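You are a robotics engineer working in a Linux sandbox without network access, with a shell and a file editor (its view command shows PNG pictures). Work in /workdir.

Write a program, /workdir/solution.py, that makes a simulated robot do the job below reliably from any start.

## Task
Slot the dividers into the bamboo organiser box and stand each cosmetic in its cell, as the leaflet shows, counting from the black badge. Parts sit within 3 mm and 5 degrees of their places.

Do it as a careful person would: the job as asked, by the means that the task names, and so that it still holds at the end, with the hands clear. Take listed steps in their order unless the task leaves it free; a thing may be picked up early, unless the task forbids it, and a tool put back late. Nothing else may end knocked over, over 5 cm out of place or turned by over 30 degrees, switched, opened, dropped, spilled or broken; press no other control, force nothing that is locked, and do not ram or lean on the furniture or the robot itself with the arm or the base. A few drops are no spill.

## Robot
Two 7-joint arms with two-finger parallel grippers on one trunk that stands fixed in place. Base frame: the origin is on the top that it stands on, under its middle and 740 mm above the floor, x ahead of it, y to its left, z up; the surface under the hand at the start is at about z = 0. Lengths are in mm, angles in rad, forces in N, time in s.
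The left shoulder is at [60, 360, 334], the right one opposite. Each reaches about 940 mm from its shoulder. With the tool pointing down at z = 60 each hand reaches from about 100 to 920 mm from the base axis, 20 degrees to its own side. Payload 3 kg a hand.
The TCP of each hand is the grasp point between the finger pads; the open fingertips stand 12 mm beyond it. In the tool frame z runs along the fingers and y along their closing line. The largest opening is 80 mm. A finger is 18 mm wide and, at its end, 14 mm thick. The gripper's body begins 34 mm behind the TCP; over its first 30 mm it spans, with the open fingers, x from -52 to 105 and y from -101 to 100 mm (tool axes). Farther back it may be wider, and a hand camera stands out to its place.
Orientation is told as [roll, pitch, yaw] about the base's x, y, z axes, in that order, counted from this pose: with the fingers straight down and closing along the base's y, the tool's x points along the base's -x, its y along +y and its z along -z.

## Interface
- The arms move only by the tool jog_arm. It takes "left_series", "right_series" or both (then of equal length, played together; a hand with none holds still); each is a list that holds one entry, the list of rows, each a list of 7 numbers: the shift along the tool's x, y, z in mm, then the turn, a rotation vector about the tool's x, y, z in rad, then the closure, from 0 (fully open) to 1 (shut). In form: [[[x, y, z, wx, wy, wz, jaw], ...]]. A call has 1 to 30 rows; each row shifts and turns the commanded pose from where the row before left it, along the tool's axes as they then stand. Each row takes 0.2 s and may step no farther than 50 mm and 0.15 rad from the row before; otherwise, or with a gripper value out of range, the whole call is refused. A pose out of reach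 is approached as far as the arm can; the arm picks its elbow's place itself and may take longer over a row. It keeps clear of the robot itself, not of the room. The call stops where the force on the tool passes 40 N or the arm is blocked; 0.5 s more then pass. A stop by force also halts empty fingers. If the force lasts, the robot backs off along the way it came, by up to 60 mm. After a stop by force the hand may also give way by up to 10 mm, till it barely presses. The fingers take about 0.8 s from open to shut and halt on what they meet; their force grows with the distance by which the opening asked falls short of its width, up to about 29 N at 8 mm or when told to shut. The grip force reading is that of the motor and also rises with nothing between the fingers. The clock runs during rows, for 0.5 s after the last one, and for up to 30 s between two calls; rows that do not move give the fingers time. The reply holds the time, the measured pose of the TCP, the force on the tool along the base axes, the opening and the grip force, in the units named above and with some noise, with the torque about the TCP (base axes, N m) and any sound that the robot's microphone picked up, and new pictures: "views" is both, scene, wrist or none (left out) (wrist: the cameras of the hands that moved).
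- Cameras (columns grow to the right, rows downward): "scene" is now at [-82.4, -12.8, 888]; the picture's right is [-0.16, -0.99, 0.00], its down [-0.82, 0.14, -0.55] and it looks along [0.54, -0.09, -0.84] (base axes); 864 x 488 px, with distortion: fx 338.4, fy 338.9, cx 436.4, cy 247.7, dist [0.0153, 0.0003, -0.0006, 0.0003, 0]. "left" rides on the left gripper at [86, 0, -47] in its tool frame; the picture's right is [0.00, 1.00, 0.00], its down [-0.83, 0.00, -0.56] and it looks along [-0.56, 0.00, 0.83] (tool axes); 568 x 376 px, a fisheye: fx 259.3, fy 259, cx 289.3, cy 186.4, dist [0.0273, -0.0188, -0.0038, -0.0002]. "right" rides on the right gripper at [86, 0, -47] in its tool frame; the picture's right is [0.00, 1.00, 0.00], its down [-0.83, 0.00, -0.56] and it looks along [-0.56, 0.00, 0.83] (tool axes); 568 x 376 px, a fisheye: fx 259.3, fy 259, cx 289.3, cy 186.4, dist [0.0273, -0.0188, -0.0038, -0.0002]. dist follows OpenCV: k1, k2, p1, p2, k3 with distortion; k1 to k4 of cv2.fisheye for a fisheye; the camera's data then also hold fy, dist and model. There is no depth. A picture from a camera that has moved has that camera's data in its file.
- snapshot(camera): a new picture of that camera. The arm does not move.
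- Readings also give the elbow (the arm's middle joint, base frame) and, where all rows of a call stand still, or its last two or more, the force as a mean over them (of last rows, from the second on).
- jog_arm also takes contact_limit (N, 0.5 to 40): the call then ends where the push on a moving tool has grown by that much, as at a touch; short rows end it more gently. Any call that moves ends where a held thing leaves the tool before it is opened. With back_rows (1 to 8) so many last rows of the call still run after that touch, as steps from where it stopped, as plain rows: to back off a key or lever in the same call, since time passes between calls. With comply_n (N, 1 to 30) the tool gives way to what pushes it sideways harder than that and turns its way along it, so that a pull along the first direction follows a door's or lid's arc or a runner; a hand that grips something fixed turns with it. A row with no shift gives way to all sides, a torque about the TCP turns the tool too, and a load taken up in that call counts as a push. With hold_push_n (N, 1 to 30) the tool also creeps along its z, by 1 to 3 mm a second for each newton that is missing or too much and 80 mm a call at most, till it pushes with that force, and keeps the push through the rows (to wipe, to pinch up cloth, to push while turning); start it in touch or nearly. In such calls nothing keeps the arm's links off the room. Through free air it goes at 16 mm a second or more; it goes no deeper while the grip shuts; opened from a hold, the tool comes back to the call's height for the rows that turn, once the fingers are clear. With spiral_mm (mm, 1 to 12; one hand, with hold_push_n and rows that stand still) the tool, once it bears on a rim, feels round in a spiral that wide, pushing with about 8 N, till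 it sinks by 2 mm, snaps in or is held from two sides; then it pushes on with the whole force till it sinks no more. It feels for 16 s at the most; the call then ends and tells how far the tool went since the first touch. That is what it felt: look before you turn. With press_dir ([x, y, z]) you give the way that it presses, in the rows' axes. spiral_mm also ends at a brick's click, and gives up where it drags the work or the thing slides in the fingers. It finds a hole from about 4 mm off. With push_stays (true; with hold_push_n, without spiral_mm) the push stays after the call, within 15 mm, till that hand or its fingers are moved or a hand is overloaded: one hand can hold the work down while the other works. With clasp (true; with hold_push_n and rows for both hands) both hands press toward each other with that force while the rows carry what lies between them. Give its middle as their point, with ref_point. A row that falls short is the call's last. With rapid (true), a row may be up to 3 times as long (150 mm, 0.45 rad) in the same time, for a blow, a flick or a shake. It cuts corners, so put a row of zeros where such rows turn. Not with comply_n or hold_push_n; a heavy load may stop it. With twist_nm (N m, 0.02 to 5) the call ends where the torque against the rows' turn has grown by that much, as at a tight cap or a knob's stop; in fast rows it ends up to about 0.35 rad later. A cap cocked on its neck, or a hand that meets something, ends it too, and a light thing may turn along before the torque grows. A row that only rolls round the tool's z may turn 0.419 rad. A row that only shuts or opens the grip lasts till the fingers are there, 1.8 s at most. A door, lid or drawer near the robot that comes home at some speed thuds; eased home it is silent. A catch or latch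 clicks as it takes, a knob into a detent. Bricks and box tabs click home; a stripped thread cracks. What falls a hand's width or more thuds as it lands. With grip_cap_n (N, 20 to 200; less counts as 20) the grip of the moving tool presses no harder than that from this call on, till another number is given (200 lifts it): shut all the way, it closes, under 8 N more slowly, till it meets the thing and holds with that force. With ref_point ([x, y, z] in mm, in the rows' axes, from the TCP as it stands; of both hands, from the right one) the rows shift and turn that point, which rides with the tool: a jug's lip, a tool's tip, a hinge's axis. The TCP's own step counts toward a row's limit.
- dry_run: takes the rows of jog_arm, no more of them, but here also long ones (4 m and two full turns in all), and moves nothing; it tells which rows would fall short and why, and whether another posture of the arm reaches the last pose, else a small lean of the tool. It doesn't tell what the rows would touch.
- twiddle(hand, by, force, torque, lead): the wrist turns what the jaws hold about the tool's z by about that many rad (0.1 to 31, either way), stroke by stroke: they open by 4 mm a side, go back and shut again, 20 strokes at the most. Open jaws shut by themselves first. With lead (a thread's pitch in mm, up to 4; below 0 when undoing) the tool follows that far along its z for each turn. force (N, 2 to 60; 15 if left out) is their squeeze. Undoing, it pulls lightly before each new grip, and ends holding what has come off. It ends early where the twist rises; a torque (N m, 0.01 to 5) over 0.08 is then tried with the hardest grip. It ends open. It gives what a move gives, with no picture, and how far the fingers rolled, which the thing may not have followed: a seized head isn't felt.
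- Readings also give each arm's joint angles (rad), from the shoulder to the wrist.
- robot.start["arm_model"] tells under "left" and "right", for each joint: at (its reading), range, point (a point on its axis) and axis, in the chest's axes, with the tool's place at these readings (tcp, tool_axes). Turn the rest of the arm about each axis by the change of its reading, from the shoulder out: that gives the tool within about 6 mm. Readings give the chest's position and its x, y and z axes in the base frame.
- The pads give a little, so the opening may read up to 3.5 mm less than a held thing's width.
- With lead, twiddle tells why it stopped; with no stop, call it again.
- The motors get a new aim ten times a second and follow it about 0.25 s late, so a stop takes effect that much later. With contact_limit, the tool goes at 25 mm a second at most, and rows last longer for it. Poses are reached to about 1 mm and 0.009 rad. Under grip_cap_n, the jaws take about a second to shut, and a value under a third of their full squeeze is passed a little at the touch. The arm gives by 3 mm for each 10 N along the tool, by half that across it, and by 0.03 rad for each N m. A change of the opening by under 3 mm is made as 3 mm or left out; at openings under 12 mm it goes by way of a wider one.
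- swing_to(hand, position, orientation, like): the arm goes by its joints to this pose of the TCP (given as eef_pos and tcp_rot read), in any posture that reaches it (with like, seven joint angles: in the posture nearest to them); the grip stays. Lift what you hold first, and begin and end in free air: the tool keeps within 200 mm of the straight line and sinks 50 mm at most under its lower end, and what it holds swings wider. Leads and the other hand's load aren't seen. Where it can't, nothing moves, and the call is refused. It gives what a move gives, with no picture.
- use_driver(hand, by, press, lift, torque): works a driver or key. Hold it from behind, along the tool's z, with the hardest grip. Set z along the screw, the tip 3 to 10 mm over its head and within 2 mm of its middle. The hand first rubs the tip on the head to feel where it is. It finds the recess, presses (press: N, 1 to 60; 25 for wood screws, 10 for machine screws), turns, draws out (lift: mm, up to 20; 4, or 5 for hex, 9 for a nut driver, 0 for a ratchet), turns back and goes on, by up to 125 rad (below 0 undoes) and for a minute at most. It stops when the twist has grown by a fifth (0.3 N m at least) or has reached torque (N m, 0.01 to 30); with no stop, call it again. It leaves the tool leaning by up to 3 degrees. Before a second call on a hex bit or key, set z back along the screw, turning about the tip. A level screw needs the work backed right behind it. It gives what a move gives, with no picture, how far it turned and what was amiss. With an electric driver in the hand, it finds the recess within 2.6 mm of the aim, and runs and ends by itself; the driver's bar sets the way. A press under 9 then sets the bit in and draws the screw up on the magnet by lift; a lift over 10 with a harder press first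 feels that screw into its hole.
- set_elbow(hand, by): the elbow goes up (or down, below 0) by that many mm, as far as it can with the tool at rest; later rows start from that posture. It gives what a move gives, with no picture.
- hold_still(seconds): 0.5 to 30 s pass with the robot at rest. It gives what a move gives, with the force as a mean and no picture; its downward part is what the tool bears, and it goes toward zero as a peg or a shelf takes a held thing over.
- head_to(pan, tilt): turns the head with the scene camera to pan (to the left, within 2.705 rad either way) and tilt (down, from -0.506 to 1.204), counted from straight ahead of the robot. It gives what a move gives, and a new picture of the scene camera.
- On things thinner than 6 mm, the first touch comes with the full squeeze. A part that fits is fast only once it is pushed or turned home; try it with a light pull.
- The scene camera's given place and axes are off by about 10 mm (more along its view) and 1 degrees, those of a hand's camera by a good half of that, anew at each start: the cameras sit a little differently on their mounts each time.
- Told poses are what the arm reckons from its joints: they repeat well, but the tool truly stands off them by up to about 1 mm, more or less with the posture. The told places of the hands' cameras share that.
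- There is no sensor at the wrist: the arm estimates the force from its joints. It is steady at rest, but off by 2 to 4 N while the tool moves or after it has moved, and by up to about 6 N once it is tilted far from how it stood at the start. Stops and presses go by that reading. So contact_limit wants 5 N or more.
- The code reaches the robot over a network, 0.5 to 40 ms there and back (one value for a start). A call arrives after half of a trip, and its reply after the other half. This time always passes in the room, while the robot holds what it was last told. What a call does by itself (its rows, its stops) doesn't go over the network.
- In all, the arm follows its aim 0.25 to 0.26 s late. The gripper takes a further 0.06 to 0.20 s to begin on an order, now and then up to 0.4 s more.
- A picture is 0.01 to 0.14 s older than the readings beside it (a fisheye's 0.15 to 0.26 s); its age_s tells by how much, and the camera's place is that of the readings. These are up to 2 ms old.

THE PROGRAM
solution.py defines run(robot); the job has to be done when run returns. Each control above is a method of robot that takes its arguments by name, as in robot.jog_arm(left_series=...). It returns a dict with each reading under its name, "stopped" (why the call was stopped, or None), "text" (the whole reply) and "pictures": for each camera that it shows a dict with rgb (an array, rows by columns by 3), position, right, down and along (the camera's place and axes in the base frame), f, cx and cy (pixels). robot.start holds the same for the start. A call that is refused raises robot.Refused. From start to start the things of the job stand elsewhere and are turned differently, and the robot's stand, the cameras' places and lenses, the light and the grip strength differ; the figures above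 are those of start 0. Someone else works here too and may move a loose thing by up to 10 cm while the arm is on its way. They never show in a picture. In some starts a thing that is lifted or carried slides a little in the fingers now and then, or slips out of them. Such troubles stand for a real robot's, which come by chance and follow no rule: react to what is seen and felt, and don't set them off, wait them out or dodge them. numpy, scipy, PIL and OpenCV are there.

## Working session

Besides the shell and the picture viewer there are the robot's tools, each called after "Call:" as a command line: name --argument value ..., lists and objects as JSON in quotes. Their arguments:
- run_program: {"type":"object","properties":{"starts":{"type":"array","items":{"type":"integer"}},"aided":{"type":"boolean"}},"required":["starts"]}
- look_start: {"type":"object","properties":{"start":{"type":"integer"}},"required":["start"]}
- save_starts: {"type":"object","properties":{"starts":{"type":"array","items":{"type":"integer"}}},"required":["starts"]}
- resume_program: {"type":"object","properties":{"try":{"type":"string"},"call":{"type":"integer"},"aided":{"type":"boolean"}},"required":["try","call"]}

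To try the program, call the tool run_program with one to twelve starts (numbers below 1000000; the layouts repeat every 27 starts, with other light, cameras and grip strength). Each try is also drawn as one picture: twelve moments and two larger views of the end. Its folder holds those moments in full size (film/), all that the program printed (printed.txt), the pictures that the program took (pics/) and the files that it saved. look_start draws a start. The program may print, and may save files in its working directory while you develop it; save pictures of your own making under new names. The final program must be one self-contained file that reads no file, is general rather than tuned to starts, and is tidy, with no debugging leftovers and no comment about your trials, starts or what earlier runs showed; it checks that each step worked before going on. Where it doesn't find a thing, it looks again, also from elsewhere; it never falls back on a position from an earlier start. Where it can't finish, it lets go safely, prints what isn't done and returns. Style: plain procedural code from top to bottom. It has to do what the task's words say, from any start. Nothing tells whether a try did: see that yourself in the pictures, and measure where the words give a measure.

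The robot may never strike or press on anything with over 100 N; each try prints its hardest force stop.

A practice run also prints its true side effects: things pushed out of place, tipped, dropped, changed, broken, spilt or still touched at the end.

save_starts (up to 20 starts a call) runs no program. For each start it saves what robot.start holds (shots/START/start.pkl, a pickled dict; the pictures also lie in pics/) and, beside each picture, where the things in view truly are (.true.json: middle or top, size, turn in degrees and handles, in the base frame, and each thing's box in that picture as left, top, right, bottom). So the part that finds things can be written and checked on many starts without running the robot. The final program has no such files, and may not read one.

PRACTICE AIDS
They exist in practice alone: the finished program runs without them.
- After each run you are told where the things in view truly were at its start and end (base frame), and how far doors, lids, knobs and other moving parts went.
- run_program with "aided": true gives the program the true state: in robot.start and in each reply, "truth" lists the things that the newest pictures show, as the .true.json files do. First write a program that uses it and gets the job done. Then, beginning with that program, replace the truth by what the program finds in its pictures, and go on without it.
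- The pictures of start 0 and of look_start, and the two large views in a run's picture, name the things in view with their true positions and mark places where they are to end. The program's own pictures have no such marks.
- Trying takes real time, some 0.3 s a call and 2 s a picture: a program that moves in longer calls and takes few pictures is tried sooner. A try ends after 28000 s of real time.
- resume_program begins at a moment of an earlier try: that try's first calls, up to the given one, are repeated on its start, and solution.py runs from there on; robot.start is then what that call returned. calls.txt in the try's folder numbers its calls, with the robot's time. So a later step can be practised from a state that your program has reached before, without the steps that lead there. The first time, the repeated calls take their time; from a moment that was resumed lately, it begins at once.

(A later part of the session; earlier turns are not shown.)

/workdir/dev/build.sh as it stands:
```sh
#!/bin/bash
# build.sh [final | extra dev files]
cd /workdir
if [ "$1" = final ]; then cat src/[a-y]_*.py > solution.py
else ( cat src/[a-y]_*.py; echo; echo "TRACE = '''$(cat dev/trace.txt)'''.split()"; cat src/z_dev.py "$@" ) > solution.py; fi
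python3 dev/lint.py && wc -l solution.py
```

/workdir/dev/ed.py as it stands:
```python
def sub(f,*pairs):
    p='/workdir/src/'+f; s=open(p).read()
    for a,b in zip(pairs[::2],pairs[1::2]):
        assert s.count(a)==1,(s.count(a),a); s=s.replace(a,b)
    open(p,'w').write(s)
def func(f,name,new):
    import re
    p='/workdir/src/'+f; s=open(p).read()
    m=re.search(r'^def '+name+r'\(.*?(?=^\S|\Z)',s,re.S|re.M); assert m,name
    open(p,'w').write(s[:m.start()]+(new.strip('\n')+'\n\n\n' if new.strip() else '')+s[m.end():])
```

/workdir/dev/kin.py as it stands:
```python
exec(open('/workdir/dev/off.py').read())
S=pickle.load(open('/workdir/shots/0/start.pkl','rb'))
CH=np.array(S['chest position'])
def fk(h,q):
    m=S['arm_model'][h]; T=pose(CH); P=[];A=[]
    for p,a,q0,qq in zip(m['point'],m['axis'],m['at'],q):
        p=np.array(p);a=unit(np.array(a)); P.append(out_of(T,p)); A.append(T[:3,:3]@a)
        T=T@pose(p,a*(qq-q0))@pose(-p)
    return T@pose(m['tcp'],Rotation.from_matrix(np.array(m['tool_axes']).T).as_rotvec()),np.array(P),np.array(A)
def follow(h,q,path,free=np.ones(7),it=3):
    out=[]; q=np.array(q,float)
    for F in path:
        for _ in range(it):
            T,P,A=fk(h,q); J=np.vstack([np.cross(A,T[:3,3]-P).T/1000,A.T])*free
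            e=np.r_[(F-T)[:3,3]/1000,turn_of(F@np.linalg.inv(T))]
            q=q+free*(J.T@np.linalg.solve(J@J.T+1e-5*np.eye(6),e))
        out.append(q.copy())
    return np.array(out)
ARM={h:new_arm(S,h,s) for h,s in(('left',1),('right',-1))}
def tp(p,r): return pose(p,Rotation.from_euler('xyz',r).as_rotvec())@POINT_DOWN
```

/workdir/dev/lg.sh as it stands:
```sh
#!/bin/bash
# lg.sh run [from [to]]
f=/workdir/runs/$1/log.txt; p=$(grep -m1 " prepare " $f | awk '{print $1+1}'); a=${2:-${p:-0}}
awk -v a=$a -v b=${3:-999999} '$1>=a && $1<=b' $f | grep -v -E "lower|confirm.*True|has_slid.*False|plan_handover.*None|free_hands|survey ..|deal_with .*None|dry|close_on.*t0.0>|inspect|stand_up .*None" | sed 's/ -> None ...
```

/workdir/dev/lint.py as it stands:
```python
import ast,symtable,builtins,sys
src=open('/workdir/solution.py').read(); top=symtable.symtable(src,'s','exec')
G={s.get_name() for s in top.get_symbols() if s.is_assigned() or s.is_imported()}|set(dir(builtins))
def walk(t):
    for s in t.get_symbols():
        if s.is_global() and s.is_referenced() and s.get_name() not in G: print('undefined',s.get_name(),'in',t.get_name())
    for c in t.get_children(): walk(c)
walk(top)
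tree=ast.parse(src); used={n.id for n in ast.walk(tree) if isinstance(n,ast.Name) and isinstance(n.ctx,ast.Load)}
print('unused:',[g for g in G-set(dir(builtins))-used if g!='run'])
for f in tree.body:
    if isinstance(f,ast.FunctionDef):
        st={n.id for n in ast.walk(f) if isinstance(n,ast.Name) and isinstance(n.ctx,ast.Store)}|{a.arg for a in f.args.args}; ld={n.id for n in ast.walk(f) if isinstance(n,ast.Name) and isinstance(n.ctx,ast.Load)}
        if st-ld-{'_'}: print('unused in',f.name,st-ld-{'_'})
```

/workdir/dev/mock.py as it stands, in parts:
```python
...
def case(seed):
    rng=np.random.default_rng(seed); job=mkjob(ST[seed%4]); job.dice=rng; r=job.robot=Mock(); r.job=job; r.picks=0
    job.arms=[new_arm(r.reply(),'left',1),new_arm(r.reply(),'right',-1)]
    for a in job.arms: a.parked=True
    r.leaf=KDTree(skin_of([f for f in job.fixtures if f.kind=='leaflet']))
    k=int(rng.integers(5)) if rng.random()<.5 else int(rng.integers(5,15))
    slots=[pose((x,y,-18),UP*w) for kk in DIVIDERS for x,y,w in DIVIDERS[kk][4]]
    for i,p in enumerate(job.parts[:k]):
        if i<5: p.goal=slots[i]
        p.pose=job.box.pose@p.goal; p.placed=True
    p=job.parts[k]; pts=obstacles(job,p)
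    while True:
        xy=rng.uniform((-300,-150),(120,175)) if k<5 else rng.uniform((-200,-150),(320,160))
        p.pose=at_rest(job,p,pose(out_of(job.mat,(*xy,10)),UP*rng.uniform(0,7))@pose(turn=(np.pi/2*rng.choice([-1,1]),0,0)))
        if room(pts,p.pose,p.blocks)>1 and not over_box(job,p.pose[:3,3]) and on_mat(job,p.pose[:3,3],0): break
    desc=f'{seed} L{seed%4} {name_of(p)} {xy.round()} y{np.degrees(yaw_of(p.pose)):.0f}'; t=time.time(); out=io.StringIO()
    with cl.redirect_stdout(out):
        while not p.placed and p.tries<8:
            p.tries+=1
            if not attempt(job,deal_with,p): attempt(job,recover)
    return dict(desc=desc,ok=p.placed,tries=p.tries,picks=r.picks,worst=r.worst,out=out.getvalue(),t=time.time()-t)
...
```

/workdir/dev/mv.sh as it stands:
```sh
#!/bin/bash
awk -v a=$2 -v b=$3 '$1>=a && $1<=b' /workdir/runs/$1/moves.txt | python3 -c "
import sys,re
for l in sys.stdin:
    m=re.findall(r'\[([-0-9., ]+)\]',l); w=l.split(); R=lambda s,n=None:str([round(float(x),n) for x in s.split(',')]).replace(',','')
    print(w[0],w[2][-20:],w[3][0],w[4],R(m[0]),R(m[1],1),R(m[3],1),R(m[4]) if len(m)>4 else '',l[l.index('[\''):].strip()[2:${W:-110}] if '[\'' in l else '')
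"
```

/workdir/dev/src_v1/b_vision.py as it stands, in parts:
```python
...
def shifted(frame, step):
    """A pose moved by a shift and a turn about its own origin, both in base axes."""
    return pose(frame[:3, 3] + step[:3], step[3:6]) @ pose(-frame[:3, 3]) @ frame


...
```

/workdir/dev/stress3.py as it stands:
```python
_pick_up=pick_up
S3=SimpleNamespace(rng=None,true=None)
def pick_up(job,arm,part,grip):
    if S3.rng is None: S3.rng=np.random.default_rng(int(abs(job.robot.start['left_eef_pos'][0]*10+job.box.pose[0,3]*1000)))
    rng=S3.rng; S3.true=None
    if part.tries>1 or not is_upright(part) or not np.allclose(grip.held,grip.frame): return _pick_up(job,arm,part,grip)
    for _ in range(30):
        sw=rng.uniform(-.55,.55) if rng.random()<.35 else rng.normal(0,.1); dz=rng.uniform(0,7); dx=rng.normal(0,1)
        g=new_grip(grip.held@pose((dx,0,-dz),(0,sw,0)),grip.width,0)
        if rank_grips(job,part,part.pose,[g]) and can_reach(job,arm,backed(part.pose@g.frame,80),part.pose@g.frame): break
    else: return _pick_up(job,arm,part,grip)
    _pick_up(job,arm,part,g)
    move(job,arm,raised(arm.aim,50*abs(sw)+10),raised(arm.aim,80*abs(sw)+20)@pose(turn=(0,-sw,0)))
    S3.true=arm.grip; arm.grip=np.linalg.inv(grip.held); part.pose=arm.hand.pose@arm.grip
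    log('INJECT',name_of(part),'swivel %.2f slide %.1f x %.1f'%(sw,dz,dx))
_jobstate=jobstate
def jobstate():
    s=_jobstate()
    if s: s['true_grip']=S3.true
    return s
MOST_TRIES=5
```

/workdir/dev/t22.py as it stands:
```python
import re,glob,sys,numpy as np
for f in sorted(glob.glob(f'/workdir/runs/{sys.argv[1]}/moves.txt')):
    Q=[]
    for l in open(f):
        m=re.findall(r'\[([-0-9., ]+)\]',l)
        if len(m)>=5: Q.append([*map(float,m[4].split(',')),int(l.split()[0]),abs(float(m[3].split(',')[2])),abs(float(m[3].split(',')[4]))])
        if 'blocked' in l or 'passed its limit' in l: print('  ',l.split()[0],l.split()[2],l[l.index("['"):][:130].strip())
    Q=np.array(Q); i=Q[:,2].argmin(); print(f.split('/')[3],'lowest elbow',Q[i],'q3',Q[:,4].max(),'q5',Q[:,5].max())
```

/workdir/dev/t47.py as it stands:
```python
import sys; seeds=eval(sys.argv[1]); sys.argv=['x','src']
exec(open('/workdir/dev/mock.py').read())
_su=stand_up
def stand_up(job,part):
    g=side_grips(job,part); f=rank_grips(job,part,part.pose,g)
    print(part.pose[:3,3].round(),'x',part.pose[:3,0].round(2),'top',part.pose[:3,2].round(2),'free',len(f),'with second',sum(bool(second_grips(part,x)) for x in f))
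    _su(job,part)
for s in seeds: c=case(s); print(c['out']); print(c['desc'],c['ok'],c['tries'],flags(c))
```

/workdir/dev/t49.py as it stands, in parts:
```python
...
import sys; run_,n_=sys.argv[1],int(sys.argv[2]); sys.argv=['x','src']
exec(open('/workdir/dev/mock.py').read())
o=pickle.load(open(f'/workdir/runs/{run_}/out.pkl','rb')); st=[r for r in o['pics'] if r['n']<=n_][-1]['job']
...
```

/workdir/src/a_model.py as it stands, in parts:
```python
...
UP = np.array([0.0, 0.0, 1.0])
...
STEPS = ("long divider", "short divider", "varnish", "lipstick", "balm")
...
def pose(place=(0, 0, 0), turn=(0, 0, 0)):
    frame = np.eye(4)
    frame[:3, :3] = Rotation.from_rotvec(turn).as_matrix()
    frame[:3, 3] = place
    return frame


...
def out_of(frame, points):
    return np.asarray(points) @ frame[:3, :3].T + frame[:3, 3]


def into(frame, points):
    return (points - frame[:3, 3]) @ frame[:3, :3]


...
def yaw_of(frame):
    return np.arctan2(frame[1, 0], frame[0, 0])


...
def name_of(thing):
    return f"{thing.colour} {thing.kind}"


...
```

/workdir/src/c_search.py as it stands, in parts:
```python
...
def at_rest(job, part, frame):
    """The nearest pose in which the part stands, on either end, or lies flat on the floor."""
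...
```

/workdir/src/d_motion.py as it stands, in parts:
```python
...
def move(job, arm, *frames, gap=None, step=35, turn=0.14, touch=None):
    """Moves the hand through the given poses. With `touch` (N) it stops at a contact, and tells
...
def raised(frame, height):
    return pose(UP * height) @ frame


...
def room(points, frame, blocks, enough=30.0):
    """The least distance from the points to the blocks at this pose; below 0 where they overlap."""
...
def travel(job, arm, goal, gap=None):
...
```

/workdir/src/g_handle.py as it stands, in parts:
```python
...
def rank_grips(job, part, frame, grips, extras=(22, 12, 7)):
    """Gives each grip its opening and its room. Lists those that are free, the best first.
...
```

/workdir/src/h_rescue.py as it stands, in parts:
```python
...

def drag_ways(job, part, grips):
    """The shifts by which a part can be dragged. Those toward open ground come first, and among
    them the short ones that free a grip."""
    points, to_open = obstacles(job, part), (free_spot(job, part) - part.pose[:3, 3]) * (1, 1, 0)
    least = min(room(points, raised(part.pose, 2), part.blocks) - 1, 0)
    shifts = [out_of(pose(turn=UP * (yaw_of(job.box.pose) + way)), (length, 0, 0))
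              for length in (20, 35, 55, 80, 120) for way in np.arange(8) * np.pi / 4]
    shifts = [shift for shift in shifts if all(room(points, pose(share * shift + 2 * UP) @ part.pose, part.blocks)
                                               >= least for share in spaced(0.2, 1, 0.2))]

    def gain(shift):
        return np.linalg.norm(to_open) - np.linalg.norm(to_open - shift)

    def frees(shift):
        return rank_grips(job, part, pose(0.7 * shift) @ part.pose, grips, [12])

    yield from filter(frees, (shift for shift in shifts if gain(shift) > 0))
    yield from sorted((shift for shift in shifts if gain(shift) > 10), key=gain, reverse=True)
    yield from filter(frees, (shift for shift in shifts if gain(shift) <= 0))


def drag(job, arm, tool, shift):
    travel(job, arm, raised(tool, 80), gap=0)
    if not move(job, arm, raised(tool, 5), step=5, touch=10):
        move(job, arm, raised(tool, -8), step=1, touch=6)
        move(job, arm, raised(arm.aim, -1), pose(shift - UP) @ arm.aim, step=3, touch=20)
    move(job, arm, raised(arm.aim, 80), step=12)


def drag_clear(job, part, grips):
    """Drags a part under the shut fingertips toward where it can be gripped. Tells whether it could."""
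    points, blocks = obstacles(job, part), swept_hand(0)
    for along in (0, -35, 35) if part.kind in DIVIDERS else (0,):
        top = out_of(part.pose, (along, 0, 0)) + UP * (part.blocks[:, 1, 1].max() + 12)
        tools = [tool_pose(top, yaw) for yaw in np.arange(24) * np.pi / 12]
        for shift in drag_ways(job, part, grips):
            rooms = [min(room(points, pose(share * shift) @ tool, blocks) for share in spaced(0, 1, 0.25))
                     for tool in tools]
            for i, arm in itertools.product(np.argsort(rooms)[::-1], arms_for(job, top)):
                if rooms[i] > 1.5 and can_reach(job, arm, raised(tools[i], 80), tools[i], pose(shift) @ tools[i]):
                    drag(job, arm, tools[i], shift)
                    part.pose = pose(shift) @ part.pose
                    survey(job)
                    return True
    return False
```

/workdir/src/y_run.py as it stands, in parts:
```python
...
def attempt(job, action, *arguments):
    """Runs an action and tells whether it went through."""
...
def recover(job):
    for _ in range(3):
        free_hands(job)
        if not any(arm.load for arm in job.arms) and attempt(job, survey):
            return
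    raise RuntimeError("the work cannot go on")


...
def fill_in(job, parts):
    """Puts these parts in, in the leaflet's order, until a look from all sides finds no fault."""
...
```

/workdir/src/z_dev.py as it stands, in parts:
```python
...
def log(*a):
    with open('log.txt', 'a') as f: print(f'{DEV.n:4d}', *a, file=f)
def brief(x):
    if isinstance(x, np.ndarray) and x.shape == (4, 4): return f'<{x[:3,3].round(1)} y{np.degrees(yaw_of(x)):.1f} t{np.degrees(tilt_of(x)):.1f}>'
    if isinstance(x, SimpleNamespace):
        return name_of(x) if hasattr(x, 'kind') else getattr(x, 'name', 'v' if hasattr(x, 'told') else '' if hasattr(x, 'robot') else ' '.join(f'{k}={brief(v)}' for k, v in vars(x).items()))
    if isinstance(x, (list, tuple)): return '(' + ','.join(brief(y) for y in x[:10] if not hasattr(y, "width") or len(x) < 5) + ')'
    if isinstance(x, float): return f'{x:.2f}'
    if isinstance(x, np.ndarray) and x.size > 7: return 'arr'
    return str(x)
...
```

```bash
cd /workdir && export OMP_NUM_THREADS=1 && python3 dev/t47.py '[616]'; python3 dev/t46.py '[813,471,49,1191]'
```

```text
[ 516. -351.   10.] x [ 0.4  -0.92  0.  ] top [0.92 0.4  0.  ] free 0 with second 0
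[ 516. -371.   10.] x [ 0.4  -0.92  0.  ] top [0.92 0.4  0.  ] free 2 with second 2
[ 516. -351.   10.] x [ 0.4  -0.92  0.  ] top [0.92 0.4  0.  ] free 0 with second 0
[ 516. -371.   10.] x [ 0.4  -0.92  0.  ] top [0.92 0.4  0.  ] free 2 with second 2
[ 516. -351.   10.] x [ 0.4  -0.92  0.  ] top [0.92 0.4  0.  ] free 0 with second 0
[ 516. -371.   10.] x [ 0.4  -0.92  0.  ] top [0.92 0.4  0.  ] free 2 with second 2
[ 516. -351.   10.] x [ 0.4  -0.92  0.  ] top [0.92 0.4  0.  ] free 0 with second 0
[ 516. -371.   10.] x [ 0.4  -0.92  0.  ] top [0.92 0.4  0.  ] free 2 with second 2

616 L0 black short divider [-263.  137.] y-66 False 8 {'leaf': (57.65, 'stand_up/stand_up/drag_clear/drag')}
813 L1 black short divider [-258.  151.] y-122 False 8 {'closeviews': (1.0, 'case/attempt/deal_with')}
471 L3 black short divider [-246.  154.] y-46 False 8 {}
49 L1 black short divider [-253.  140.] y-109 False 8 {}
1191 L3 black short divider [-300.  161.] y-56 False 8 {}
```

View /workdir/dev/m.png

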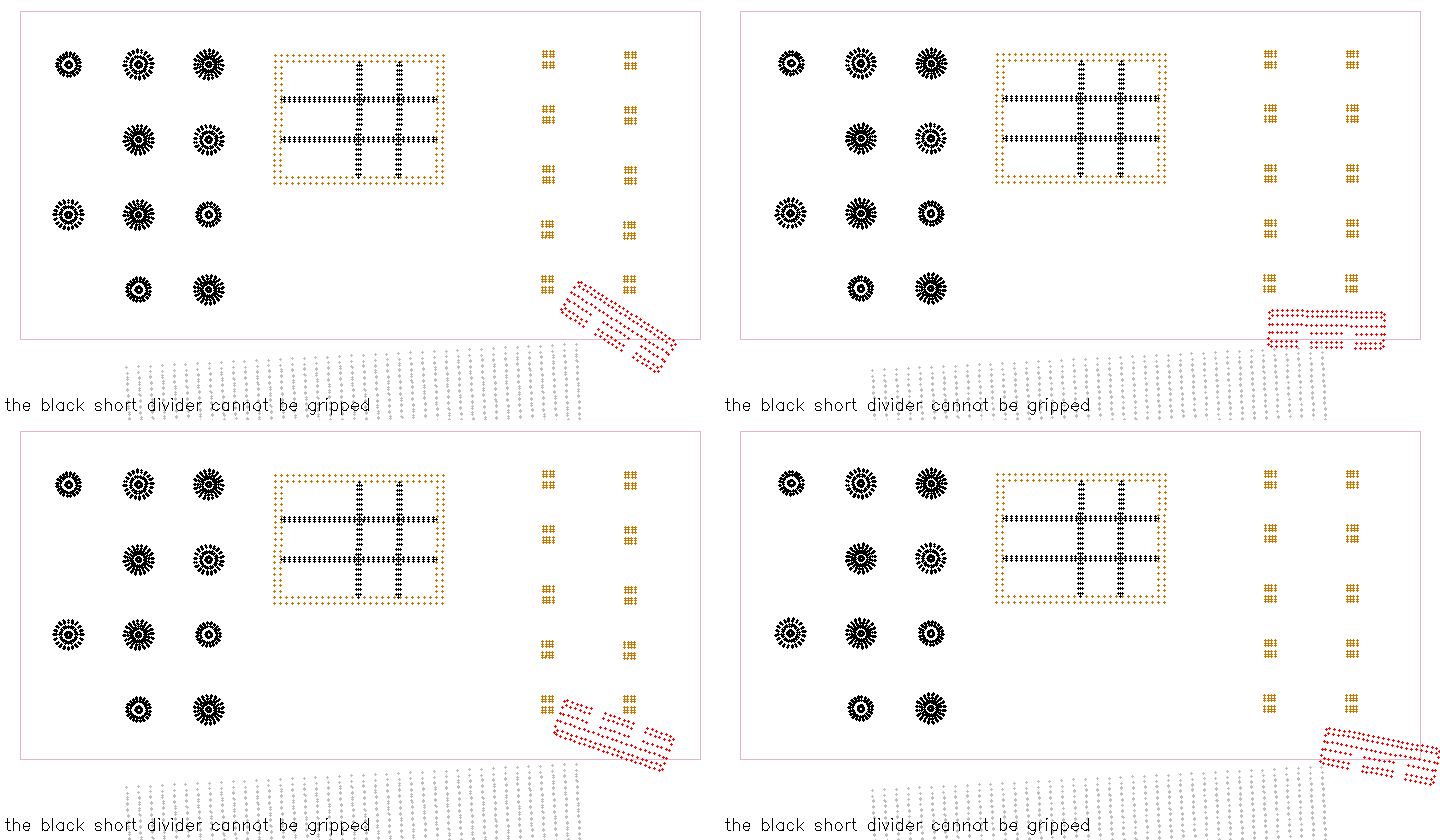

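```bash
cd /workdir && export OMP_NUM_THREADS=1 && python3 - <<'E'
p='/workdir/dev/mock.py'; s=open(p).read()
s=s.replace("    slots=[pose((x,y,-18)","    if seed>=9000: k=4\n    slots=[pose((x,y,-18)")
s=s.replace("        if room(pts,p.pose,p.blocks)>1 and","        if seed>=9000: xy=rng.uniform((-250,120),(-150,146)); p.pose=at_rest(job,p,pose(out_of(job.mat,(*xy,10)),UP*(yaw_of(job.mat)+rng.normal(0,.15)))@pose(turn=(np.pi/2*rng.choice([-1,1]),0,0)))\n        if room(pts,p.pose,p.blocks)>1 and")
open(p,'w').write(s)
E
time python3 dev/mock.py src 'range(9000,9080)' | cut -c1-200
```

```text
9000 L0 black short divider [-202.  140.] y127 OK 0 3 {'leaf': (64.3, 'deal_with/stand_up/drag_clear/drag')} []
9004 L0 black short divider [-229.  143.] y138 OK 0 3 {'leaf': (64.71, 'deal_with/stand_up/drag_clear/drag')} []
9007 L3 black short divider [-227.  142.] y142 OK 0 3 {'leaf': (63.29, 'deal_with/stand_up/drag_clear/drag')} []
9008 L0 black short divider [-161.  132.] y116 OK 0 3 {'leaf': (70.6, 'deal_with/stand_up/drag_clear/drag')} []
9009 L1 black short divider [-176.  139.] y90 OK 0 3 {'leaf': (70.08, 'deal_with/stand_up/drag_clear/drag')} []
9011 L3 black short divider [-162.  135.] y128 OK 0 3 {'leaf': (71.63, 'deal_with/stand_up/drag_clear/drag')} []
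9012 L0 black short divider [-160.  141.] y129 OK 0 3 {'leaf': (70.09, 'deal_with/stand_up/drag_clear/drag')} []
9014 L2 black short divider [-170.  142.] y85 OK 0 3 {'leaf': (71.7, 'deal_with/stand_up/drag_clear/drag')} []
9015 L3 black short divider [-177.  137.] y133 OK 0 3 {'leaf': (69.41, 'deal_with/stand_up/drag_clear/drag')} []
9016 L0 black short divider [-202.  138.] y145 FAIL 8 0 {'leaf': (65.03, 'deal_with/stand_up/drag_clear/drag')} ['the black short divider cannot be gripped.']
9019 L3 black short divider [-201.  142.] y137 OK 0 3 {'leaf': (67.0, 'deal_with/stand_up/drag_clear/drag')} []
9020 L0 black short divider [-219.  142.] y137 OK 0 3 {'leaf': (61.72, 'deal_with/stand_up/drag_clear/drag')} []
9022 L2 black short divider [-233.  142.] y94 OK 0 3 {'arms': (52.36, 'close_views/look/park/travel')} []
9024 L0 black short divider [-214.  139.] y131 OK 0 3 {'leaf': (67.36, 'deal_with/stand_up/drag_clear/drag')} []
9026 L2 black short divider [-183.  146.] y89 OK 0 3 {'leaf': (71.25, 'deal_with/stand_up/drag_clear/drag')} []
9027 L3 black short divider [-207.  138.] y148 FAIL 8 0 {'leaf': (67.53, 'deal_with/stand_up/drag_clear/drag')} ['the black short divider cannot be gripped.']
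9028 L0 black short divider [-195.  141.] y123 OK 0 3 {'leaf': (70.07, 'deal_with/stand_up/drag_clear/drag')} []
9029 L1 black short divider [-194.  137.] y93 OK 0 3 {'closeviews': (1.0, 'Pool/run/case/attempt')} []
9031 L3 black short divider [-161.  142.] y125 OK 0 3 {'leaf': (70.12, 'deal_with/stand_up/drag_clear/drag')} []
9033 L1 black short divider [-202.  142.] y82 OK 0 3 {'leaf': (63.85, 'deal_with/stand_up/drag_clear/drag')} []
9035 L3 black short divider [-212.  136.] y136 OK 0 3 {'leaf': (69.32, 'deal_with/stand_up/drag_clear/drag')} []
9036 L0 black short divider [-156.  138.] y137 OK 0 3 {'leaf': (71.64, 'deal_with/stand_up/drag_clear/drag')} []
9038 L2 black short divider [-151.  144.] y96 OK 0 3 {'leaf': (70.54, 'deal_with/stand_up/drag_clear/drag')} []
9039 L3 black short divider [-199.  141.] y147 FAIL 8 0 {'leaf': (65.05, 'deal_with/stand_up/drag_clear/drag')} ['the black short divider cannot be gripped.']
9040 L0 black short divider [-171.  138.] y123 OK 0 3 {'leaf': (70.67, 'deal_with/stand_up/drag_clear/drag')} []
9043 L3 black short divider [-161.  145.] y135 OK 0 3 {'leaf': (68.84, 'deal_with/stand_up/drag_clear/drag')} []
9044 L0 black short divider [-196.  141.] y139 OK 0 3 {'leaf': (67.52, 'deal_with/stand_up/drag_clear/drag')} []
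9045 L1 black short divider [-205.  143.] y91 OK 0 3 {'leaf': (64.16, 'deal_with/stand_up/drag_clear/drag')} []
9047 L3 black short divider [-168.  143.] y149 FAIL 8 0 {} ['the black short divider cannot be gripped.']
9051 L3 black short divider [-185.  141.] y142 OK 0 3 {'leaf': (65.51, 'deal_with/stand_up/drag_clear/drag')} []
9052 L0 black short divider [-169.  135.] y123 OK 0 3 {'leaf': (70.79, 'deal_with/stand_up/drag_clear/drag')} []
9053 L1 black short divider [-221.  139.] y87 OK 0 3 {'leaf': (66.11, 'deal_with/stand_up/drag_clear/drag')} []
9054 L2 black short divider [-199.  142.] y87 OK 0 3 {'leaf': (71.23, 'deal_with/stand_up/drag_clear/drag')} []
9055 L3 black short divider [-168.  145.] y135 OK 0 3 {'leaf': (69.07, 'deal_with/stand_up/drag_clear/drag')} []
9056 L0 black short divider [-212.  144.] y130 OK 0 3 {'leaf': (64.51, 'deal_with/stand_up/drag_clear/drag')} []
9058 L2 black short divider [-225.  141.] y92 OK 0 3 {'arms': (62.03, 'deal_with/close_views/look/travel')} []
9059 L3 black short divider [-227.  144.] y136 OK 0 3 {'leaf': (63.27, 'deal_with/stand_up/drag_clear/drag')} []
9060 L0 black short divider [-176.  142.] y132 OK 0 3 {'leaf': (69.99, 'deal_with/stand_up/drag_clear/drag')} []
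9061 L1 black short divider [-168.  140.] y87 OK 0 3 {'leaf': (67.06, 'deal_with/stand_up/drag_clear/drag')} []
9062 L2 black short divider [-176.  144.] y92 OK 0 3 {'leaf': (69.13, 'deal_with/stand_up/drag_clear/drag')} []
9063 L3 black short divider [-208.  140.] y136 OK 0 3 {'leaf': (68.5, 'deal_with/stand_up/drag_clear/drag')} []
9064 L0 black short divider [-220.  141.] y138 OK 0 3 {'leaf': (64.25, 'deal_with/stand_up/drag_clear/drag')} []
9066 L2 black short divider [-232.  139.] y90 OK 0 3 {'arms': (56.09, 'close_views/look/park/travel')} []
9067 L3 black short divider [-186.  140.] y142 OK 0 3 {'leaf': (65.92, 'deal_with/stand_up/drag_clear/drag')} []
9068 L0 black short divider [-199.  143.] y131 OK 0 3 {'leaf': (70.46, 'deal_with/stand_up/drag_clear/drag')} []
9069 L1 black short divider [-205.  139.] y107 FAIL 8 0 {} []
9071 L3 black short divider [-197.  143.] y138 OK 0 3 {'leaf': (67.25, 'deal_with/stand_up/drag_clear/drag')} []
9072 L0 black short divider [-193.  144.] y136 OK 0 3 {'leaf': (68.72, 'deal_with/stand_up/drag_clear/drag')} []
9073 L1 black short divider [-186.  140.] y102 FAIL 8 0 {} []
9074 L2 black short divider [-168.  143.] y93 OK 0 3 {'leaf': (71.5, 'deal_with/stand_up/drag_clear/drag')} []
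9075 L3 black short divider [-231.  145.] y132 OK 0 3 {'leaf': (65.0, 'deal_with/stand_up/drag_clear/drag')} []
9076 L0 black short divider [-193.  145.] y124 OK 0 3 {'leaf': (71.86, 'deal_with/stand_up/drag_clear/drag')} []
9079 L3 black short divider [-205.  140.] y132 OK 0 3 {'leaf': (68.28, 'deal_with/stand_up/drag_clear/drag')} []
80 ok 74 tries [74  0  0  0  0  0  0  0  6] t 4.8 {'leaf': 46, 'elbow': 0, 'hands': 0, 'arms': 3, 'things': 0, 'limit': 0, 'swing': 0}
real	3m14.077s
user	6m24.906s
sys	0m0.676s
```

```bash
cd /workdir && cat > dev/stress4.py <<'E'
_put_in=put_in
STRESS=SimpleNamespace(rng=None,done=set())
def put_in(job,arm):
    if STRESS.rng is None: STRESS.rng=np.random.default_rng(int(abs(job.robot.start['left_eef_pos'][0]*10+job.box.pose[0,3]*1000)))
    rng=STRESS.rng; part=arm.load
    if id(part) not in STRESS.done and 'short' in part.kind:
        STRESS.done.add(id(part))
        at=out_of(job.mat,(rng.uniform(-235,-185),rng.uniform(116,126),rng.uniform(40,60)))
        f=pose(at-part.pose[:3,3])@arm.aim; f=shifted(f,np.r_[0,0,0,-0.3*job.mat[:3,0]])
        log('INJECT',name_of(part),brief(f@arm.grip))
        g=pose(at-part.pose[:3,3]-8*job.mat[:3,1])@arm.aim
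        travel(job,arm,shifted(g,np.r_[0,0,12,0.25*job.mat[:3,0]])) if rng.random()<0 else travel(job,arm,raised(shifted(g,np.r_[0,0,0,-0.07*job.mat[:3,0]]),20))
        move(job,arm,gap=arm.opening+12) ; job.robot.hold_still(seconds=1); move(job,arm,raised(arm.aim,25)); move(job,arm,gap=0)
    return _put_in(job,arm)
def assemble(job):
    fill_in(job,[p for p in job.parts if p.kind==STEPS[0]])
    for p in sorted([p for p in job.parts if p.kind==STEPS[1]],key=lambda p:-into(job.mat,p.pose[:3,3])[1]):
        while not p.placed and p.tries<8:
            p.tries+=1
            if not attempt(job,deal_with,p): recover(job)
        if not p.placed: return
E
dev/build.sh dev/stress4.py
```

```text
unused: ['sys']
1944 solution.py
```

Call:
run_program --starts '[47,88,49]' --aided true

```text
start 47: the program ran to its end; ended at 1072 s after 642 calls; force stops 0; side effects: none; picture: runs/059_start47/film.png
truly, at the start (base frame, mm): bamboo organiser box middle [560.0, -100.0, 29.0], turned 90.0 degrees; long divider middle [620.0, -330.0, 26.0], turned 90.0 degrees; long divider middle [565.0, -330.0, 26.0], turned 90.0 degrees; short divider middle [505.0, -330.0, 26.0], turned 90.0 degrees; short divider middle [450.0, -330.0, 26.0], turned 90.0 degrees; short divider middle [395.0, -330.0, 26.0], turned 90.0 degrees; nail varnish middle [540.0, 120.0, 45.0], turned 90.0 degrees; nail varnish middle [390.0, 50.0, 45.0], turned 90.0 degrees; nail varnish middle [615.0, 50.0, 45.0], turned 90.0 degrees; nail varnish middle [465.0, 120.0, 45.0], turned 90.0 degrees; lipstick tube middle [615.0, 190.0, 46.0], turned 90.0 degrees; lipstick tube middle [465.0, 50.0, 46.0], turned 90.0 degrees; lipstick tube middle [390.0, 120.0, 46.0], turned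 90.0 degrees; balm stick middle [465.0, 190.0, 39.0], turned 90.0 degrees; balm stick middle [540.0, 50.0, 39.0], turned 90.0 degrees; balm stick middle [615.0, 120.0, 39.0], turned 90.0 degrees
truly, at the end (base frame, mm): bamboo organiser box middle [561.0, -101.0, 29.0], turned 89.0 degrees; long divider middle [541.0, -101.0, 32.0], turned 89.0 degrees; long divider middle [581.0, -101.0, 32.0], turned 89.0 degrees; short divider middle [562.0, -61.0, 32.0], turned 0.0 degrees; short divider middle [561.0, -141.0, 32.0], turned -1.0 degrees; short divider middle [561.0, -101.0, 32.0], turned -1.0 degrees; nail varnish middle [540.0, 120.0, 45.0], turned 90.0 degrees; nail varnish middle [390.0, 50.0, 45.0], turned 90.0 degrees; nail varnish middle [615.0, 50.0, 45.0], turned 90.0 degrees; nail varnish middle [465.0, 120.0, 45.0], turned 90.0 degrees; lipstick tube middle [615.0, 190.0, 46.0], turned 90.0 degrees; lipstick tube middle [465.0, 50.0, 46.0], turned 90.0 degrees; lipstick tube middle [390.0, 120.0, 46.0], turned 90.0 degrees; balm stick middle [465.0, 190.0, 39.0], turned 90.0 degrees; balm stick middle [540.0, 50.0, 39.0], turned 90.0 degrees; balm stick middle [615.0, 120.0, 39.0], turned 90.0 degrees
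Setback: the white long divider slipped out of the fingers.
Setback: the black short divider slipped out of the fingers.
Setback: the black short divider slipped out of the fingers.
Setback: the black short divider slipped out of the fingers.
Not in place: red varnish, teal varnish, purple varnish, yellow varnish, pink lipstick, red lipstick, orange lipstick, green balm, blue balm, yellow balm.

start 88: the program ran to its end; ended at 1734 s after 909 calls; force stops 0; side effects: none; picture: runs/059_start88/film.png
truly, at the start (base frame, mm): bamboo organiser box middle [467.0, -28.0, 29.0], turned 135.0 degrees; long divider middle [672.0, -148.0, 26.0], turned 135.0 degrees; long divider middle [633.0, -187.0, 26.0], turned 135.0 degrees; short divider middle [590.0, -230.0, 26.0], turned 135.0 degrees; short divider middle [552.0, -269.0, 26.0], turned 135.0 degrees; short divider middle [513.0, -308.0, 26.0], turned 135.0 degrees; nail varnish middle [297.0, 113.0, 45.0], turned 135.0 degrees; nail varnish middle [240.0, -42.0, 45.0], turned 135.0 degrees; nail varnish middle [400.0, 117.0, 45.0], turned 135.0 degrees; nail varnish middle [244.0, 60.0, 45.0], turned 135.0 degrees; lipstick tube middle [301.0, 216.0, 46.0], turned 135.0 degrees; lipstick tube middle [293.0, 11.0, 46.0], turned 135.0 degrees; lipstick tube middle [191.0, 7.0, 46.0], turned 135.0 degrees; balm stick middle [194.0, 110.0, 39.0], turned 135.0 degrees; balm stick middle [346.0, 64.0, 39.0], turned 135.0 degrees; balm stick middle [350.0, 166.0, 39.0], turned 135.0 degrees
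truly, at the end (base frame, mm): bamboo organiser box middle [468.0, -29.0, 29.0], turned 135.0 degrees; long divider middle [482.0, -14.0, 32.0], turned 135.0 degrees; long divider middle [453.0, -43.0, 32.0], turned 135.0 degrees; short divider middle [590.0, -230.0, 26.0], turned 135.0 degrees; short divider middle [552.0, -269.0, 26.0], turned 135.0 degrees; short divider middle [439.0, -232.0, 10.0], turned 133.0 degrees; nail varnish middle [297.0, 113.0, 45.0], turned 135.0 degrees; nail varnish middle [240.0, -42.0, 45.0], turned 135.0 degrees; nail varnish middle [400.0, 117.0, 45.0], turned 135.0 degrees; nail varnish middle [244.0, 60.0, 45.0], turned 135.0 degrees; lipstick tube middle [301.0, 216.0, 46.0], turned 135.0 degrees; lipstick tube middle [293.0, 11.0, 46.0], turned 135.0 degrees; lipstick tube middle [191.0, 7.0, 46.0], turned 135.0 degrees; balm stick middle [194.0, 110.0, 39.0], turned 135.0 degrees; balm stick middle [346.0, 64.0, 39.0], turned 135.0 degrees; balm stick middle [350.0, 166.0, 39.0], turned 135.0 degrees
Setback: the black short divider slipped out of the fingers.
Setback: the hand met something on its way to the black short divider.
Setback: the right hand did not get to its aim: None.
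Not in place: black short divider, black short divider, black short divider, red varnish, teal varnish, purple varnish, yellow varnish, pink lipstick, red lipstick, orange lipstick, green balm, blue balm, yellow balm.

start 49: the program ran to its end; ended at 1361 s after 762 calls; force stops 0; side effects: none; picture: runs/059_start49/film.png
truly, at the start (base frame, mm): bamboo organiser box middle [560.0, -100.0, 29.0], turned 90.0 degrees; long divider middle [620.0, -330.0, 26.0], turned 90.0 degrees; long divider middle [565.0, -330.0, 26.0], turned 90.0 degrees; short divider middle [505.0, -330.0, 26.0], turned 90.0 degrees; short divider middle [450.0, -330.0, 26.0], turned 90.0 degrees; short divider middle [395.0, -330.0, 26.0], turned 90.0 degrees; nail varnish middle [540.0, 120.0, 45.0], turned 90.0 degrees; nail varnish middle [390.0, 50.0, 45.0], turned 90.0 degrees; nail varnish middle [615.0, 50.0, 45.0], turned 90.0 degrees; nail varnish middle [465.0, 120.0, 45.0], turned 90.0 degrees; lipstick tube middle [615.0, 190.0, 46.0], turned 90.0 degrees; lipstick tube middle [465.0, 50.0, 46.0], turned 90.0 degrees; lipstick tube middle [390.0, 120.0, 46.0], turned 90.0 degrees; balm stick middle [465.0, 190.0, 39.0], turned 90.0 degrees; balm stick middle [540.0, 50.0, 39.0], turned 90.0 degrees; balm stick middle [615.0, 120.0, 39.0], turned 90.0 degrees
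truly, at the end (base frame, mm): bamboo organiser box middle [561.0, -102.0, 29.0], turned 90.0 degrees; long divider middle [581.0, -102.0, 32.0], turned 90.0 degrees; long divider middle [541.0, -102.0, 32.0], turned 90.0 degrees; short divider middle [561.0, -62.0, 32.0], turned 180.0 degrees; short divider middle [561.0, -142.0, 32.0], turned -1.0 degrees; short divider middle [561.0, -102.0, 32.0], turned 0.0 degrees; nail varnish middle [540.0, 120.0, 45.0], turned 90.0 degrees; nail varnish middle [390.0, 50.0, 45.0], turned 90.0 degrees; nail varnish middle [615.0, 50.0, 45.0], turned 90.0 degrees; nail varnish middle [465.0, 120.0, 45.0], turned 90.0 degrees; lipstick tube middle [615.0, 190.0, 46.0], turned 90.0 degrees; lipstick tube middle [465.0, 50.0, 46.0], turned 90.0 degrees; lipstick tube middle [390.0, 120.0, 46.0], turned 90.0 degrees; balm stick middle [465.0, 190.0, 39.0], turned 90.0 degrees; balm stick middle [540.0, 50.0, 39.0], turned 90.0 degrees; balm stick middle [615.0, 120.0, 39.0], turned 90.0 degrees
Setback: the black short divider slipped out of the fingers.
Setback: the black short divider slipped out of the fingers.
Setback: the black short divider slipped out of the fingers.
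Not in place: red varnish, teal varnish, purple varnish, yellow varnish, pink lipstick, red lipstick, orange lipstick, green balm, blue balm, yellow balm.
```

```bash
cd /workdir && python3 dev/t22.py '059*'; for s in 88 49; do N=60 W=140 dev/lg.sh 059_start$s | grep -v "deal_with\|move_aside.*False"; echo; done; dev/mv.sh 059_start88 200 909 | grep -E "drag|close_on.*stopped" | cut -c1-150 | head -60
```

```text
059_start47 lowest elbow [2.65e+02 1.30e+02 4.42e+02 5.71e+02 4.00e-01 5.00e-01] q3 1.0 q5 1.4
059_start49 lowest elbow [1.77e+02 7.90e+01 4.52e+02 2.90e+02 1.00e-01 1.00e-01] q3 1.0 q5 1.4
059_start88 lowest elbow [2.34e+02 1.14e+02 4.59e+02 8.35e+02 1.00e-01 2.00e-01] q3 0.9 q5 1.0
 192 INJECT short <[ 495.6 -299. 50.2] y134.9 t17.3>
 256 locate short <[ 488.4 -309.9 17.2] y-45.1 t114.4> err[0.4 0.1 0.2] true y135.0 t114 m [0.46 0.42 0.48 0.52]
 359 locate short <[ 483.7 -312. 16.4] y-45.1 t111.0> err[ 0.7 -0. 0.4] true y135.0 t111 m [0.48 0.41 0.48 0.46]
 359 drag_clear (short,()) -> True
 466 locate short <[ 483.6 -312. 16.1] y134.9 t110.8> err[ 0.6 -0. 0.1] true y135.0 t111 m [0.44 0.43 0.44 0.47]
 466 drag_clear (short,()) -> True
 567 locate short <[ 510.1 -341.7 10. ] y135.9 t90.0> err[ 0.1 0.3 -0. ] true y136.0 t90 m [0.45 0.41 0.39 0.43]
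 567 drag_clear (short,()) -> True
 592 plan_handover (short,frame=<[-46.5 -10.6 0. ] y180.0 t90.0> width=36.00 cost=3.32 gap=58.00 room=8.00) -> (right,<[399.7 -94.3 118. ] y
 596 ERR stand_up the hand met something on its way to the short
 720 locate short <[ 459.1 -290.8 10. ] y133.6 t90.0> err[ 0.1 0.2 -0. ] true y134.0 t90 m [0.42 0.41 0.43 0.41]
 720 drag_clear (short,()) -> True
 805 locate short <[ 420.8 -249.2 10. ] y132.4 t90.0> err[-0.2 -0.2 -0. ] true y133.0 t90 m [0.42 0.41 0.38 0.42]
 805 drag_clear (short,()) -> True
 905 locate short <[ 438.9 -231.8 10. ] y132.4 t90.0> err[-0.1 0.2 -0. ] true y133.0 t90 m [0.41 0.41 0.37 0.41]
 905 drag_clear (short,()) -> True
 909 END clock 1733.7 cpu 166 pics 149

 182 INJECT short <[ 381.5 -327.4 62.1] y89.7 t17.0>
 276 locate short <[ 351.6 -327.5 9.1] y-95.8 t90.0> err[-0.4 -0.5 -0.9] true y84.0 t90 m [0.55 0.52 0.46 0.52]
 358 locate short <[ 354.2 -241.4 9.1] y84.2 t90.0> err[ 0.2 -0.4 -0.9] true y84.0 t90 m [0.44 0.41 0.41 0.5 ]
 358 drag_clear (short,()) -> True
 452 locate short <[ 420.7 -181. 9.1] y-95.8 t90.0> err[-0.3 -0. -0.9] true y84.0 t90 m [0.43 0.44 0.48 0.51]
 452 drag_clear (short,()) -> True
 481 plan_handover (short,frame=<[34.9 10.6 0. ] y-0.0 t90.0> width=36.00 cost=0.48 gap=58.00 room=8.00) -> (right,<[ 464. -100. 117.1] y180
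 486 close_on short <[ 420.5 -180.5 9.1] y-95.6 t90.0> err[-0.5 0.5 -0.9] true y84.0 t90 m [0.88 0.88]
 496 close_on short <[ 463.3 -100. 117.4] y179.4 t45.8> err[-0.7 1. -1.6] true y0.0 t47 m [0.94]
 509 set_down (left,<[0. 0. 0.] y0.0 t0.0>)
 549 INJECT short <[ 387.4 -311.6 50.1] y89.9 t17.3>
 622 locate short <[ 395.9 -321.3 31.2] y88.9 t11.1> err[-0.1 -0.3 -1.8] true y89.0 t11 m [0.56 0.45 0.43 0.44]
 646 close_on short <[ 395.8 -321.1 32.4] y89.0 t11.0> err[-0.2 -0.1 -0.6] true y89.0 t11 m [0.78 0.76]
 666 INJECT short <[ 385.3 -323.9 65.9] y-89.9 t17.2>
 740 locate short <[ 389.4 -324. 37.9] y-89.7 t0.5> err[-0.6 0. -0.1] true y91.0 t0 m [0.58 0.55 0.49 0.48]
 746 close_on short <[ 389.5 -323.9 37.9] y-89.6 t0.5> err[-0.5 0.1 -0.1] true y91.0 t0 m [0.91 0.91]
 762 END clock 1361.5 cpu 113 pics 122

273 ag_clear/drag/travel r 30 [488 -310 242] [0.0 0.0 -2.9] [0.1 -0.2 0.0 2.6 0.0 0.8 -3.3] [72 -356 660] 
274 ag_clear/drag/travel r 5 [488 -310 112] [0.0 0.0 -2.9] [0.1 0.1 0.0 2.6 -0.0 0.4 -3.3] [176 -348 639] 
275 d_up/drag_clear/drag r 17 [489 -310 37] [0.0 0.0 -2.9] [0.1 0.3 0.0 2.6 -0.1 0.2 -3.2] [244 -343 603] 
276 d_up/drag_clear/drag r 15 [489 -309 36] [0.0 0.0 -2.9] [0.1 0.3 0.0 2.6 -0.1 0.2 -3.2] [245 -343 603] stopped in row 4 (right hand): the force on 
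277 d_up/drag_clear/drag r 14 [454 -309 35] [0.0 0.0 -2.9] [0.1 0.3 0.0 2.7 -0.1 0.1 -3.2] [232 -343 611] 
278 d_up/drag_clear/drag r 8 [453 -309 115] [0.0 0.0 -2.9] [0.0 0.0 0.1 2.7 -0.0 0.4 -3.3] [149 -349 648] 
382 ag_clear/drag/travel r 24 [484 -312 110] [0.0 -0.0 -1.8] [0.1 0.1 -0.0 2.6 -0.0 0.4 2.0] [174 -347 640] 
383 d_up/drag_clear/drag r 16 [484 -312 36] [-0.0 -0.0 -1.8] [0.2 0.3 -0.1 2.6 0.2 0.2 1.8] [241 -324 604] stopped in row 16 (right hand): the force o
384 d_up/drag_clear/drag r 8 [484 -312 116] [-0.0 -0.0 -1.8] [0.3 0.1 -0.2 2.6 0.0 0.4 1.9] [168 -342 642] 
488 ag_clear/drag/travel r 24 [483 -312 110] [0.0 -0.0 -1.8] [0.2 0.1 -0.1 2.6 0.0 0.4 1.9] [173 -343 640] 
489 d_up/drag_clear/drag r 17 [483 -312 36] [0.0 0.0 -1.8] [0.3 0.3 -0.1 2.6 0.2 0.2 1.8] [240 -318 603] 
490 d_up/drag_clear/drag r 15 [483 -312 36] [0.0 -0.0 -1.8] [0.3 0.3 -0.1 2.6 0.2 0.2 1.8] [240 -318 603] stopped in row 4 (right hand): the force on 
491 d_up/drag_clear/drag r 29 [541 -369 35] [0.0 -0.0 -1.8] [0.2 0.4 -0.1 2.4 0.2 0.3 1.7] [266 -338 586] 
492 d_up/drag_clear/drag r 8 [541 -369 114] [0.0 -0.0 -1.8] [0.2 0.2 -0.2 2.5 0.1 0.5 1.7] [206 -345 626] 
655 ag_clear/drag/travel r 30 [510 -342 237] [-0.0 -0.0 -2.9] [0.0 -0.2 -0.0 2.5 0.0 0.8 -3.4] [94 -359 659] 
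656 ag_clear/drag/travel r 5 [510 -342 104] [-0.0 -0.0 -2.9] [0.0 0.2 -0.0 2.6 0.0 0.4 -3.4] [195 -354 631] 
657 d_up/drag_clear/drag r 16 [510 -342 29] [-0.0 -0.0 -2.9] [0.0 0.4 0.0 2.5 -0.0 0.2 -3.4] [259 -354 593] 
658 d_up/drag_clear/drag r 15 [510 -342 24] [-0.0 -0.0 -2.9] [0.0 0.4 0.0 2.5 -0.0 0.2 -3.3] [263 -354 590] stopped in row 9 (right hand): the force o
659 d_up/drag_clear/drag r 30 [449 -283 24] [0.0 0.0 -2.9] [0.2 0.3 0.0 2.7 -0.0 0.1 -3.2] [241 -327 604] 
660 d_up/drag_clear/drag r 13 [424 -259 24] [0.0 0.0 -2.9] [0.2 0.3 0.0 2.7 -0.0 0.1 -3.1] [232 -315 608] 
661 d_up/drag_clear/drag r 8 [424 -259 103] [-0.0 -0.0 -2.9] [0.2 0.0 0.1 2.8 0.0 0.3 -3.1] [147 -336 648] 
738 ag_clear/drag/travel r 30 [459 -290 236] [0.0 0.0 -2.9] [0.4 -0.3 -0.2 2.7 -0.1 0.8 -3.2] [54 -384 660] 
739 ag_clear/drag/travel r 5 [459 -291 103] [0.0 0.0 -2.9] [0.4 0.1 -0.2 2.7 0.1 0.3 -3.3] [164 -334 642] 
740 d_up/drag_clear/drag r 16 [459 -291 29] [0.0 0.0 -2.9] [0.3 0.3 -0.1 2.7 0.2 0.1 -3.3] [238 -315 604] 
741 d_up/drag_clear/drag r 14 [460 -291 24] [0.0 0.0 -2.9] [0.2 0.4 -0.0 2.7 0.1 0.1 -3.3] [243 -321 602] stopped in row 9 (right hand): the force on 
742 d_up/drag_clear/drag r 29 [402 -234 24] [0.0 0.0 -2.9] [0.4 0.3 -0.0 2.8 0.1 0.1 -3.1] [221 -294 610] 
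743 d_up/drag_clear/drag r 8 [402 -234 103] [0.0 0.0 -2.9] [0.4 -0.0 -0.1 2.8 -0.0 0.3 -3.0] [135 -332 651] 
832 ag_clear/drag/travel l 30 [421 -249 238] [0.0 -0.0 -2.4] [0.9 0.6 0.2 1.5 -0.1 1.1 -1.3] [202 162 551] 
833 ag_clear/drag/travel l 5 [420 -249 104] [-0.0 -0.0 -2.4] [0.9 0.8 0.2 1.5 -0.1 0.8 -1.2] [221 132 504] 
834 d_up/drag_clear/drag l 16 [420 -249 29] [-0.0 -0.0 -2.4] [0.9 0.9 0.1 1.5 -0.2 0.8 -1.2] [233 115 462] 
835 d_up/drag_clear/drag l 15 [421 -249 24] [-0.0 -0.0 -2.4] [0.9 0.9 0.1 1.5 -0.2 0.7 -1.2] [234 114 459] stopped in row 9 (left hand): the force on 
836 d_up/drag_clear/drag l 14 [445 -224 24] [0.0 -0.0 -2.4] [0.9 0.9 0.1 1.5 -0.2 0.7 -1.3] [245 125 466] 
837 d_up/drag_clear/drag l 8 [444 -225 103] [-0.0 -0.0 -2.4] [0.8 0.8 0.2 1.6 -0.2 0.8 -1.3] [233 145 509] 
```

```bash
cd /workdir && grep -n "ERR" runs/059_start88/log.txt | cut -c1-150; dev/mv.sh 059_start88 593 606 | cut -c1-170; awk '$1>=596 && $1<=598' runs/059_start88/moves.txt | cut -c1-600
```

```text
36: 197 ERR deal_with the black short divider slipped out of the fingers
59: 596 ERR stand_up the hand met something on its way to the black short divider
61: 599 ERR survey the right hand did not get to its aim: None
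593 k_up/close_on/travel r 27 [544 -374 100] [0.0 0.0 2.4] [0.0 0.2 -0.0 2.5 0.0 0.4 -2.4] [218 -362 620] 
596 _up/pick_up/close_on r 18 [546 -375 26] [-0.0 0.0 2.4] [0.0 0.5 -0.0 2.4 -0.0 0.2 -2.4] [274 -361 580] 
597 ds/attempt/free_hand r 8 [544 -374 101] [0.0 0.0 2.4] [-0.0 0.2 -0.0 2.5 -0.0 0.4 -2.4] [218 -364 620] 
598 ds/attempt/free_hand r 3 [544 -375 164] [0.0 0.0 2.4] [-0.0 0.1 0.0 2.4 -0.0 0.6 -2.4] [171 -363 641] 
599 look/park/travel r 26 [624 -573 364] [0.0 0.0 0.0] [-0.2 0.2 -0.1 1.8 0.0 1.2 -0.4] [185 -401 633] 
600 look/park/travel r 4 [620 -570 370] [0.0 0.0 -0.0] [-0.2 0.1 -0.1 1.8 0.0 1.2 -0.4] [176 -398 637] 
602 overview/look/travel l 23 [406 45 247] [-0.0 -0.1 -2.2] [0.8 -0.1 -0.1 2.5 0.1 0.8 -1.5] [95 335 658] 
605 look/park/travel l 23 [620 570 370] [0.0 0.0 -0.0] [0.1 0.1 -0.5 1.8 0.1 1.2 -0.4] [182 385 636] 
606 park/travel/move l 0 [620 570 370] [0.0 0.0 -0.0] [0.1 0.1 -0.5 1.8 0.1 1.2 -0.4] [182 385 636] left hand out of reach, approached as far as the arm can: row 1']
596 1070.4 stand_up/pick_up/close_on right 18 [546.3, -374.7, 26.3] [-0.005, 0.033, 2.372] [3.5, -1.7, 10.8] 57.1 [0.0, 0.5, -0.0, 2.4, -0.0, 0.2, -2.4] [274.0, -361.0, 580.0] 
597 1072.5 free_hands/attempt/free_hand right 8 [544.1, -374.5, 100.7] [0.004, 0.005, 2.372] [2.4, 0.6, 0.4] 57.1 [-0.0, 0.2, -0.0, 2.5, -0.0, 0.4, -2.4] [218.0, -364.0, 620.0] 
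598 1073.7 free_hands/attempt/free_hand right 3 [544.4, -375.2, 164.0] [0.002, 0.005, 2.372] [2.6, 0.2, -0.2] 57.1 [-0.0, 0.1, 0.0, 2.4, -0.0, 0.6, -2.4] [171.0, -363.0, 641.0] 
```

```bash
cd /workdir && python3 - <<'E'
exec(open('dev/ed.py').read())
sub('h_rescue.py','raised(tool, 5), step=5','raised(tool, 10), step=5',
'''                    part.pose = pose(shift) @ part.pose
''','''                    part.pose = dragged(part, shift)
''','''rank_grips(job, part, pose(0.7 * shift) @ part.pose, grips, [12])''','''rank_grips(job, part, dragged(part, shift), grips, [12])''',
'def drag_ways(','''def dragged(part, shift):
    """Where a part is likely to end, since it lags behind the fingertips that drag it."""
    return pose(0.7 * shift) @ part.pose


def drag_ways(''')
E
sed -i 's/^MOST_TRIES=.*//' dev/stress.py; dev/build.sh dev/stress3.py
```

```text
unused: ['sys']
1949 solution.py
```

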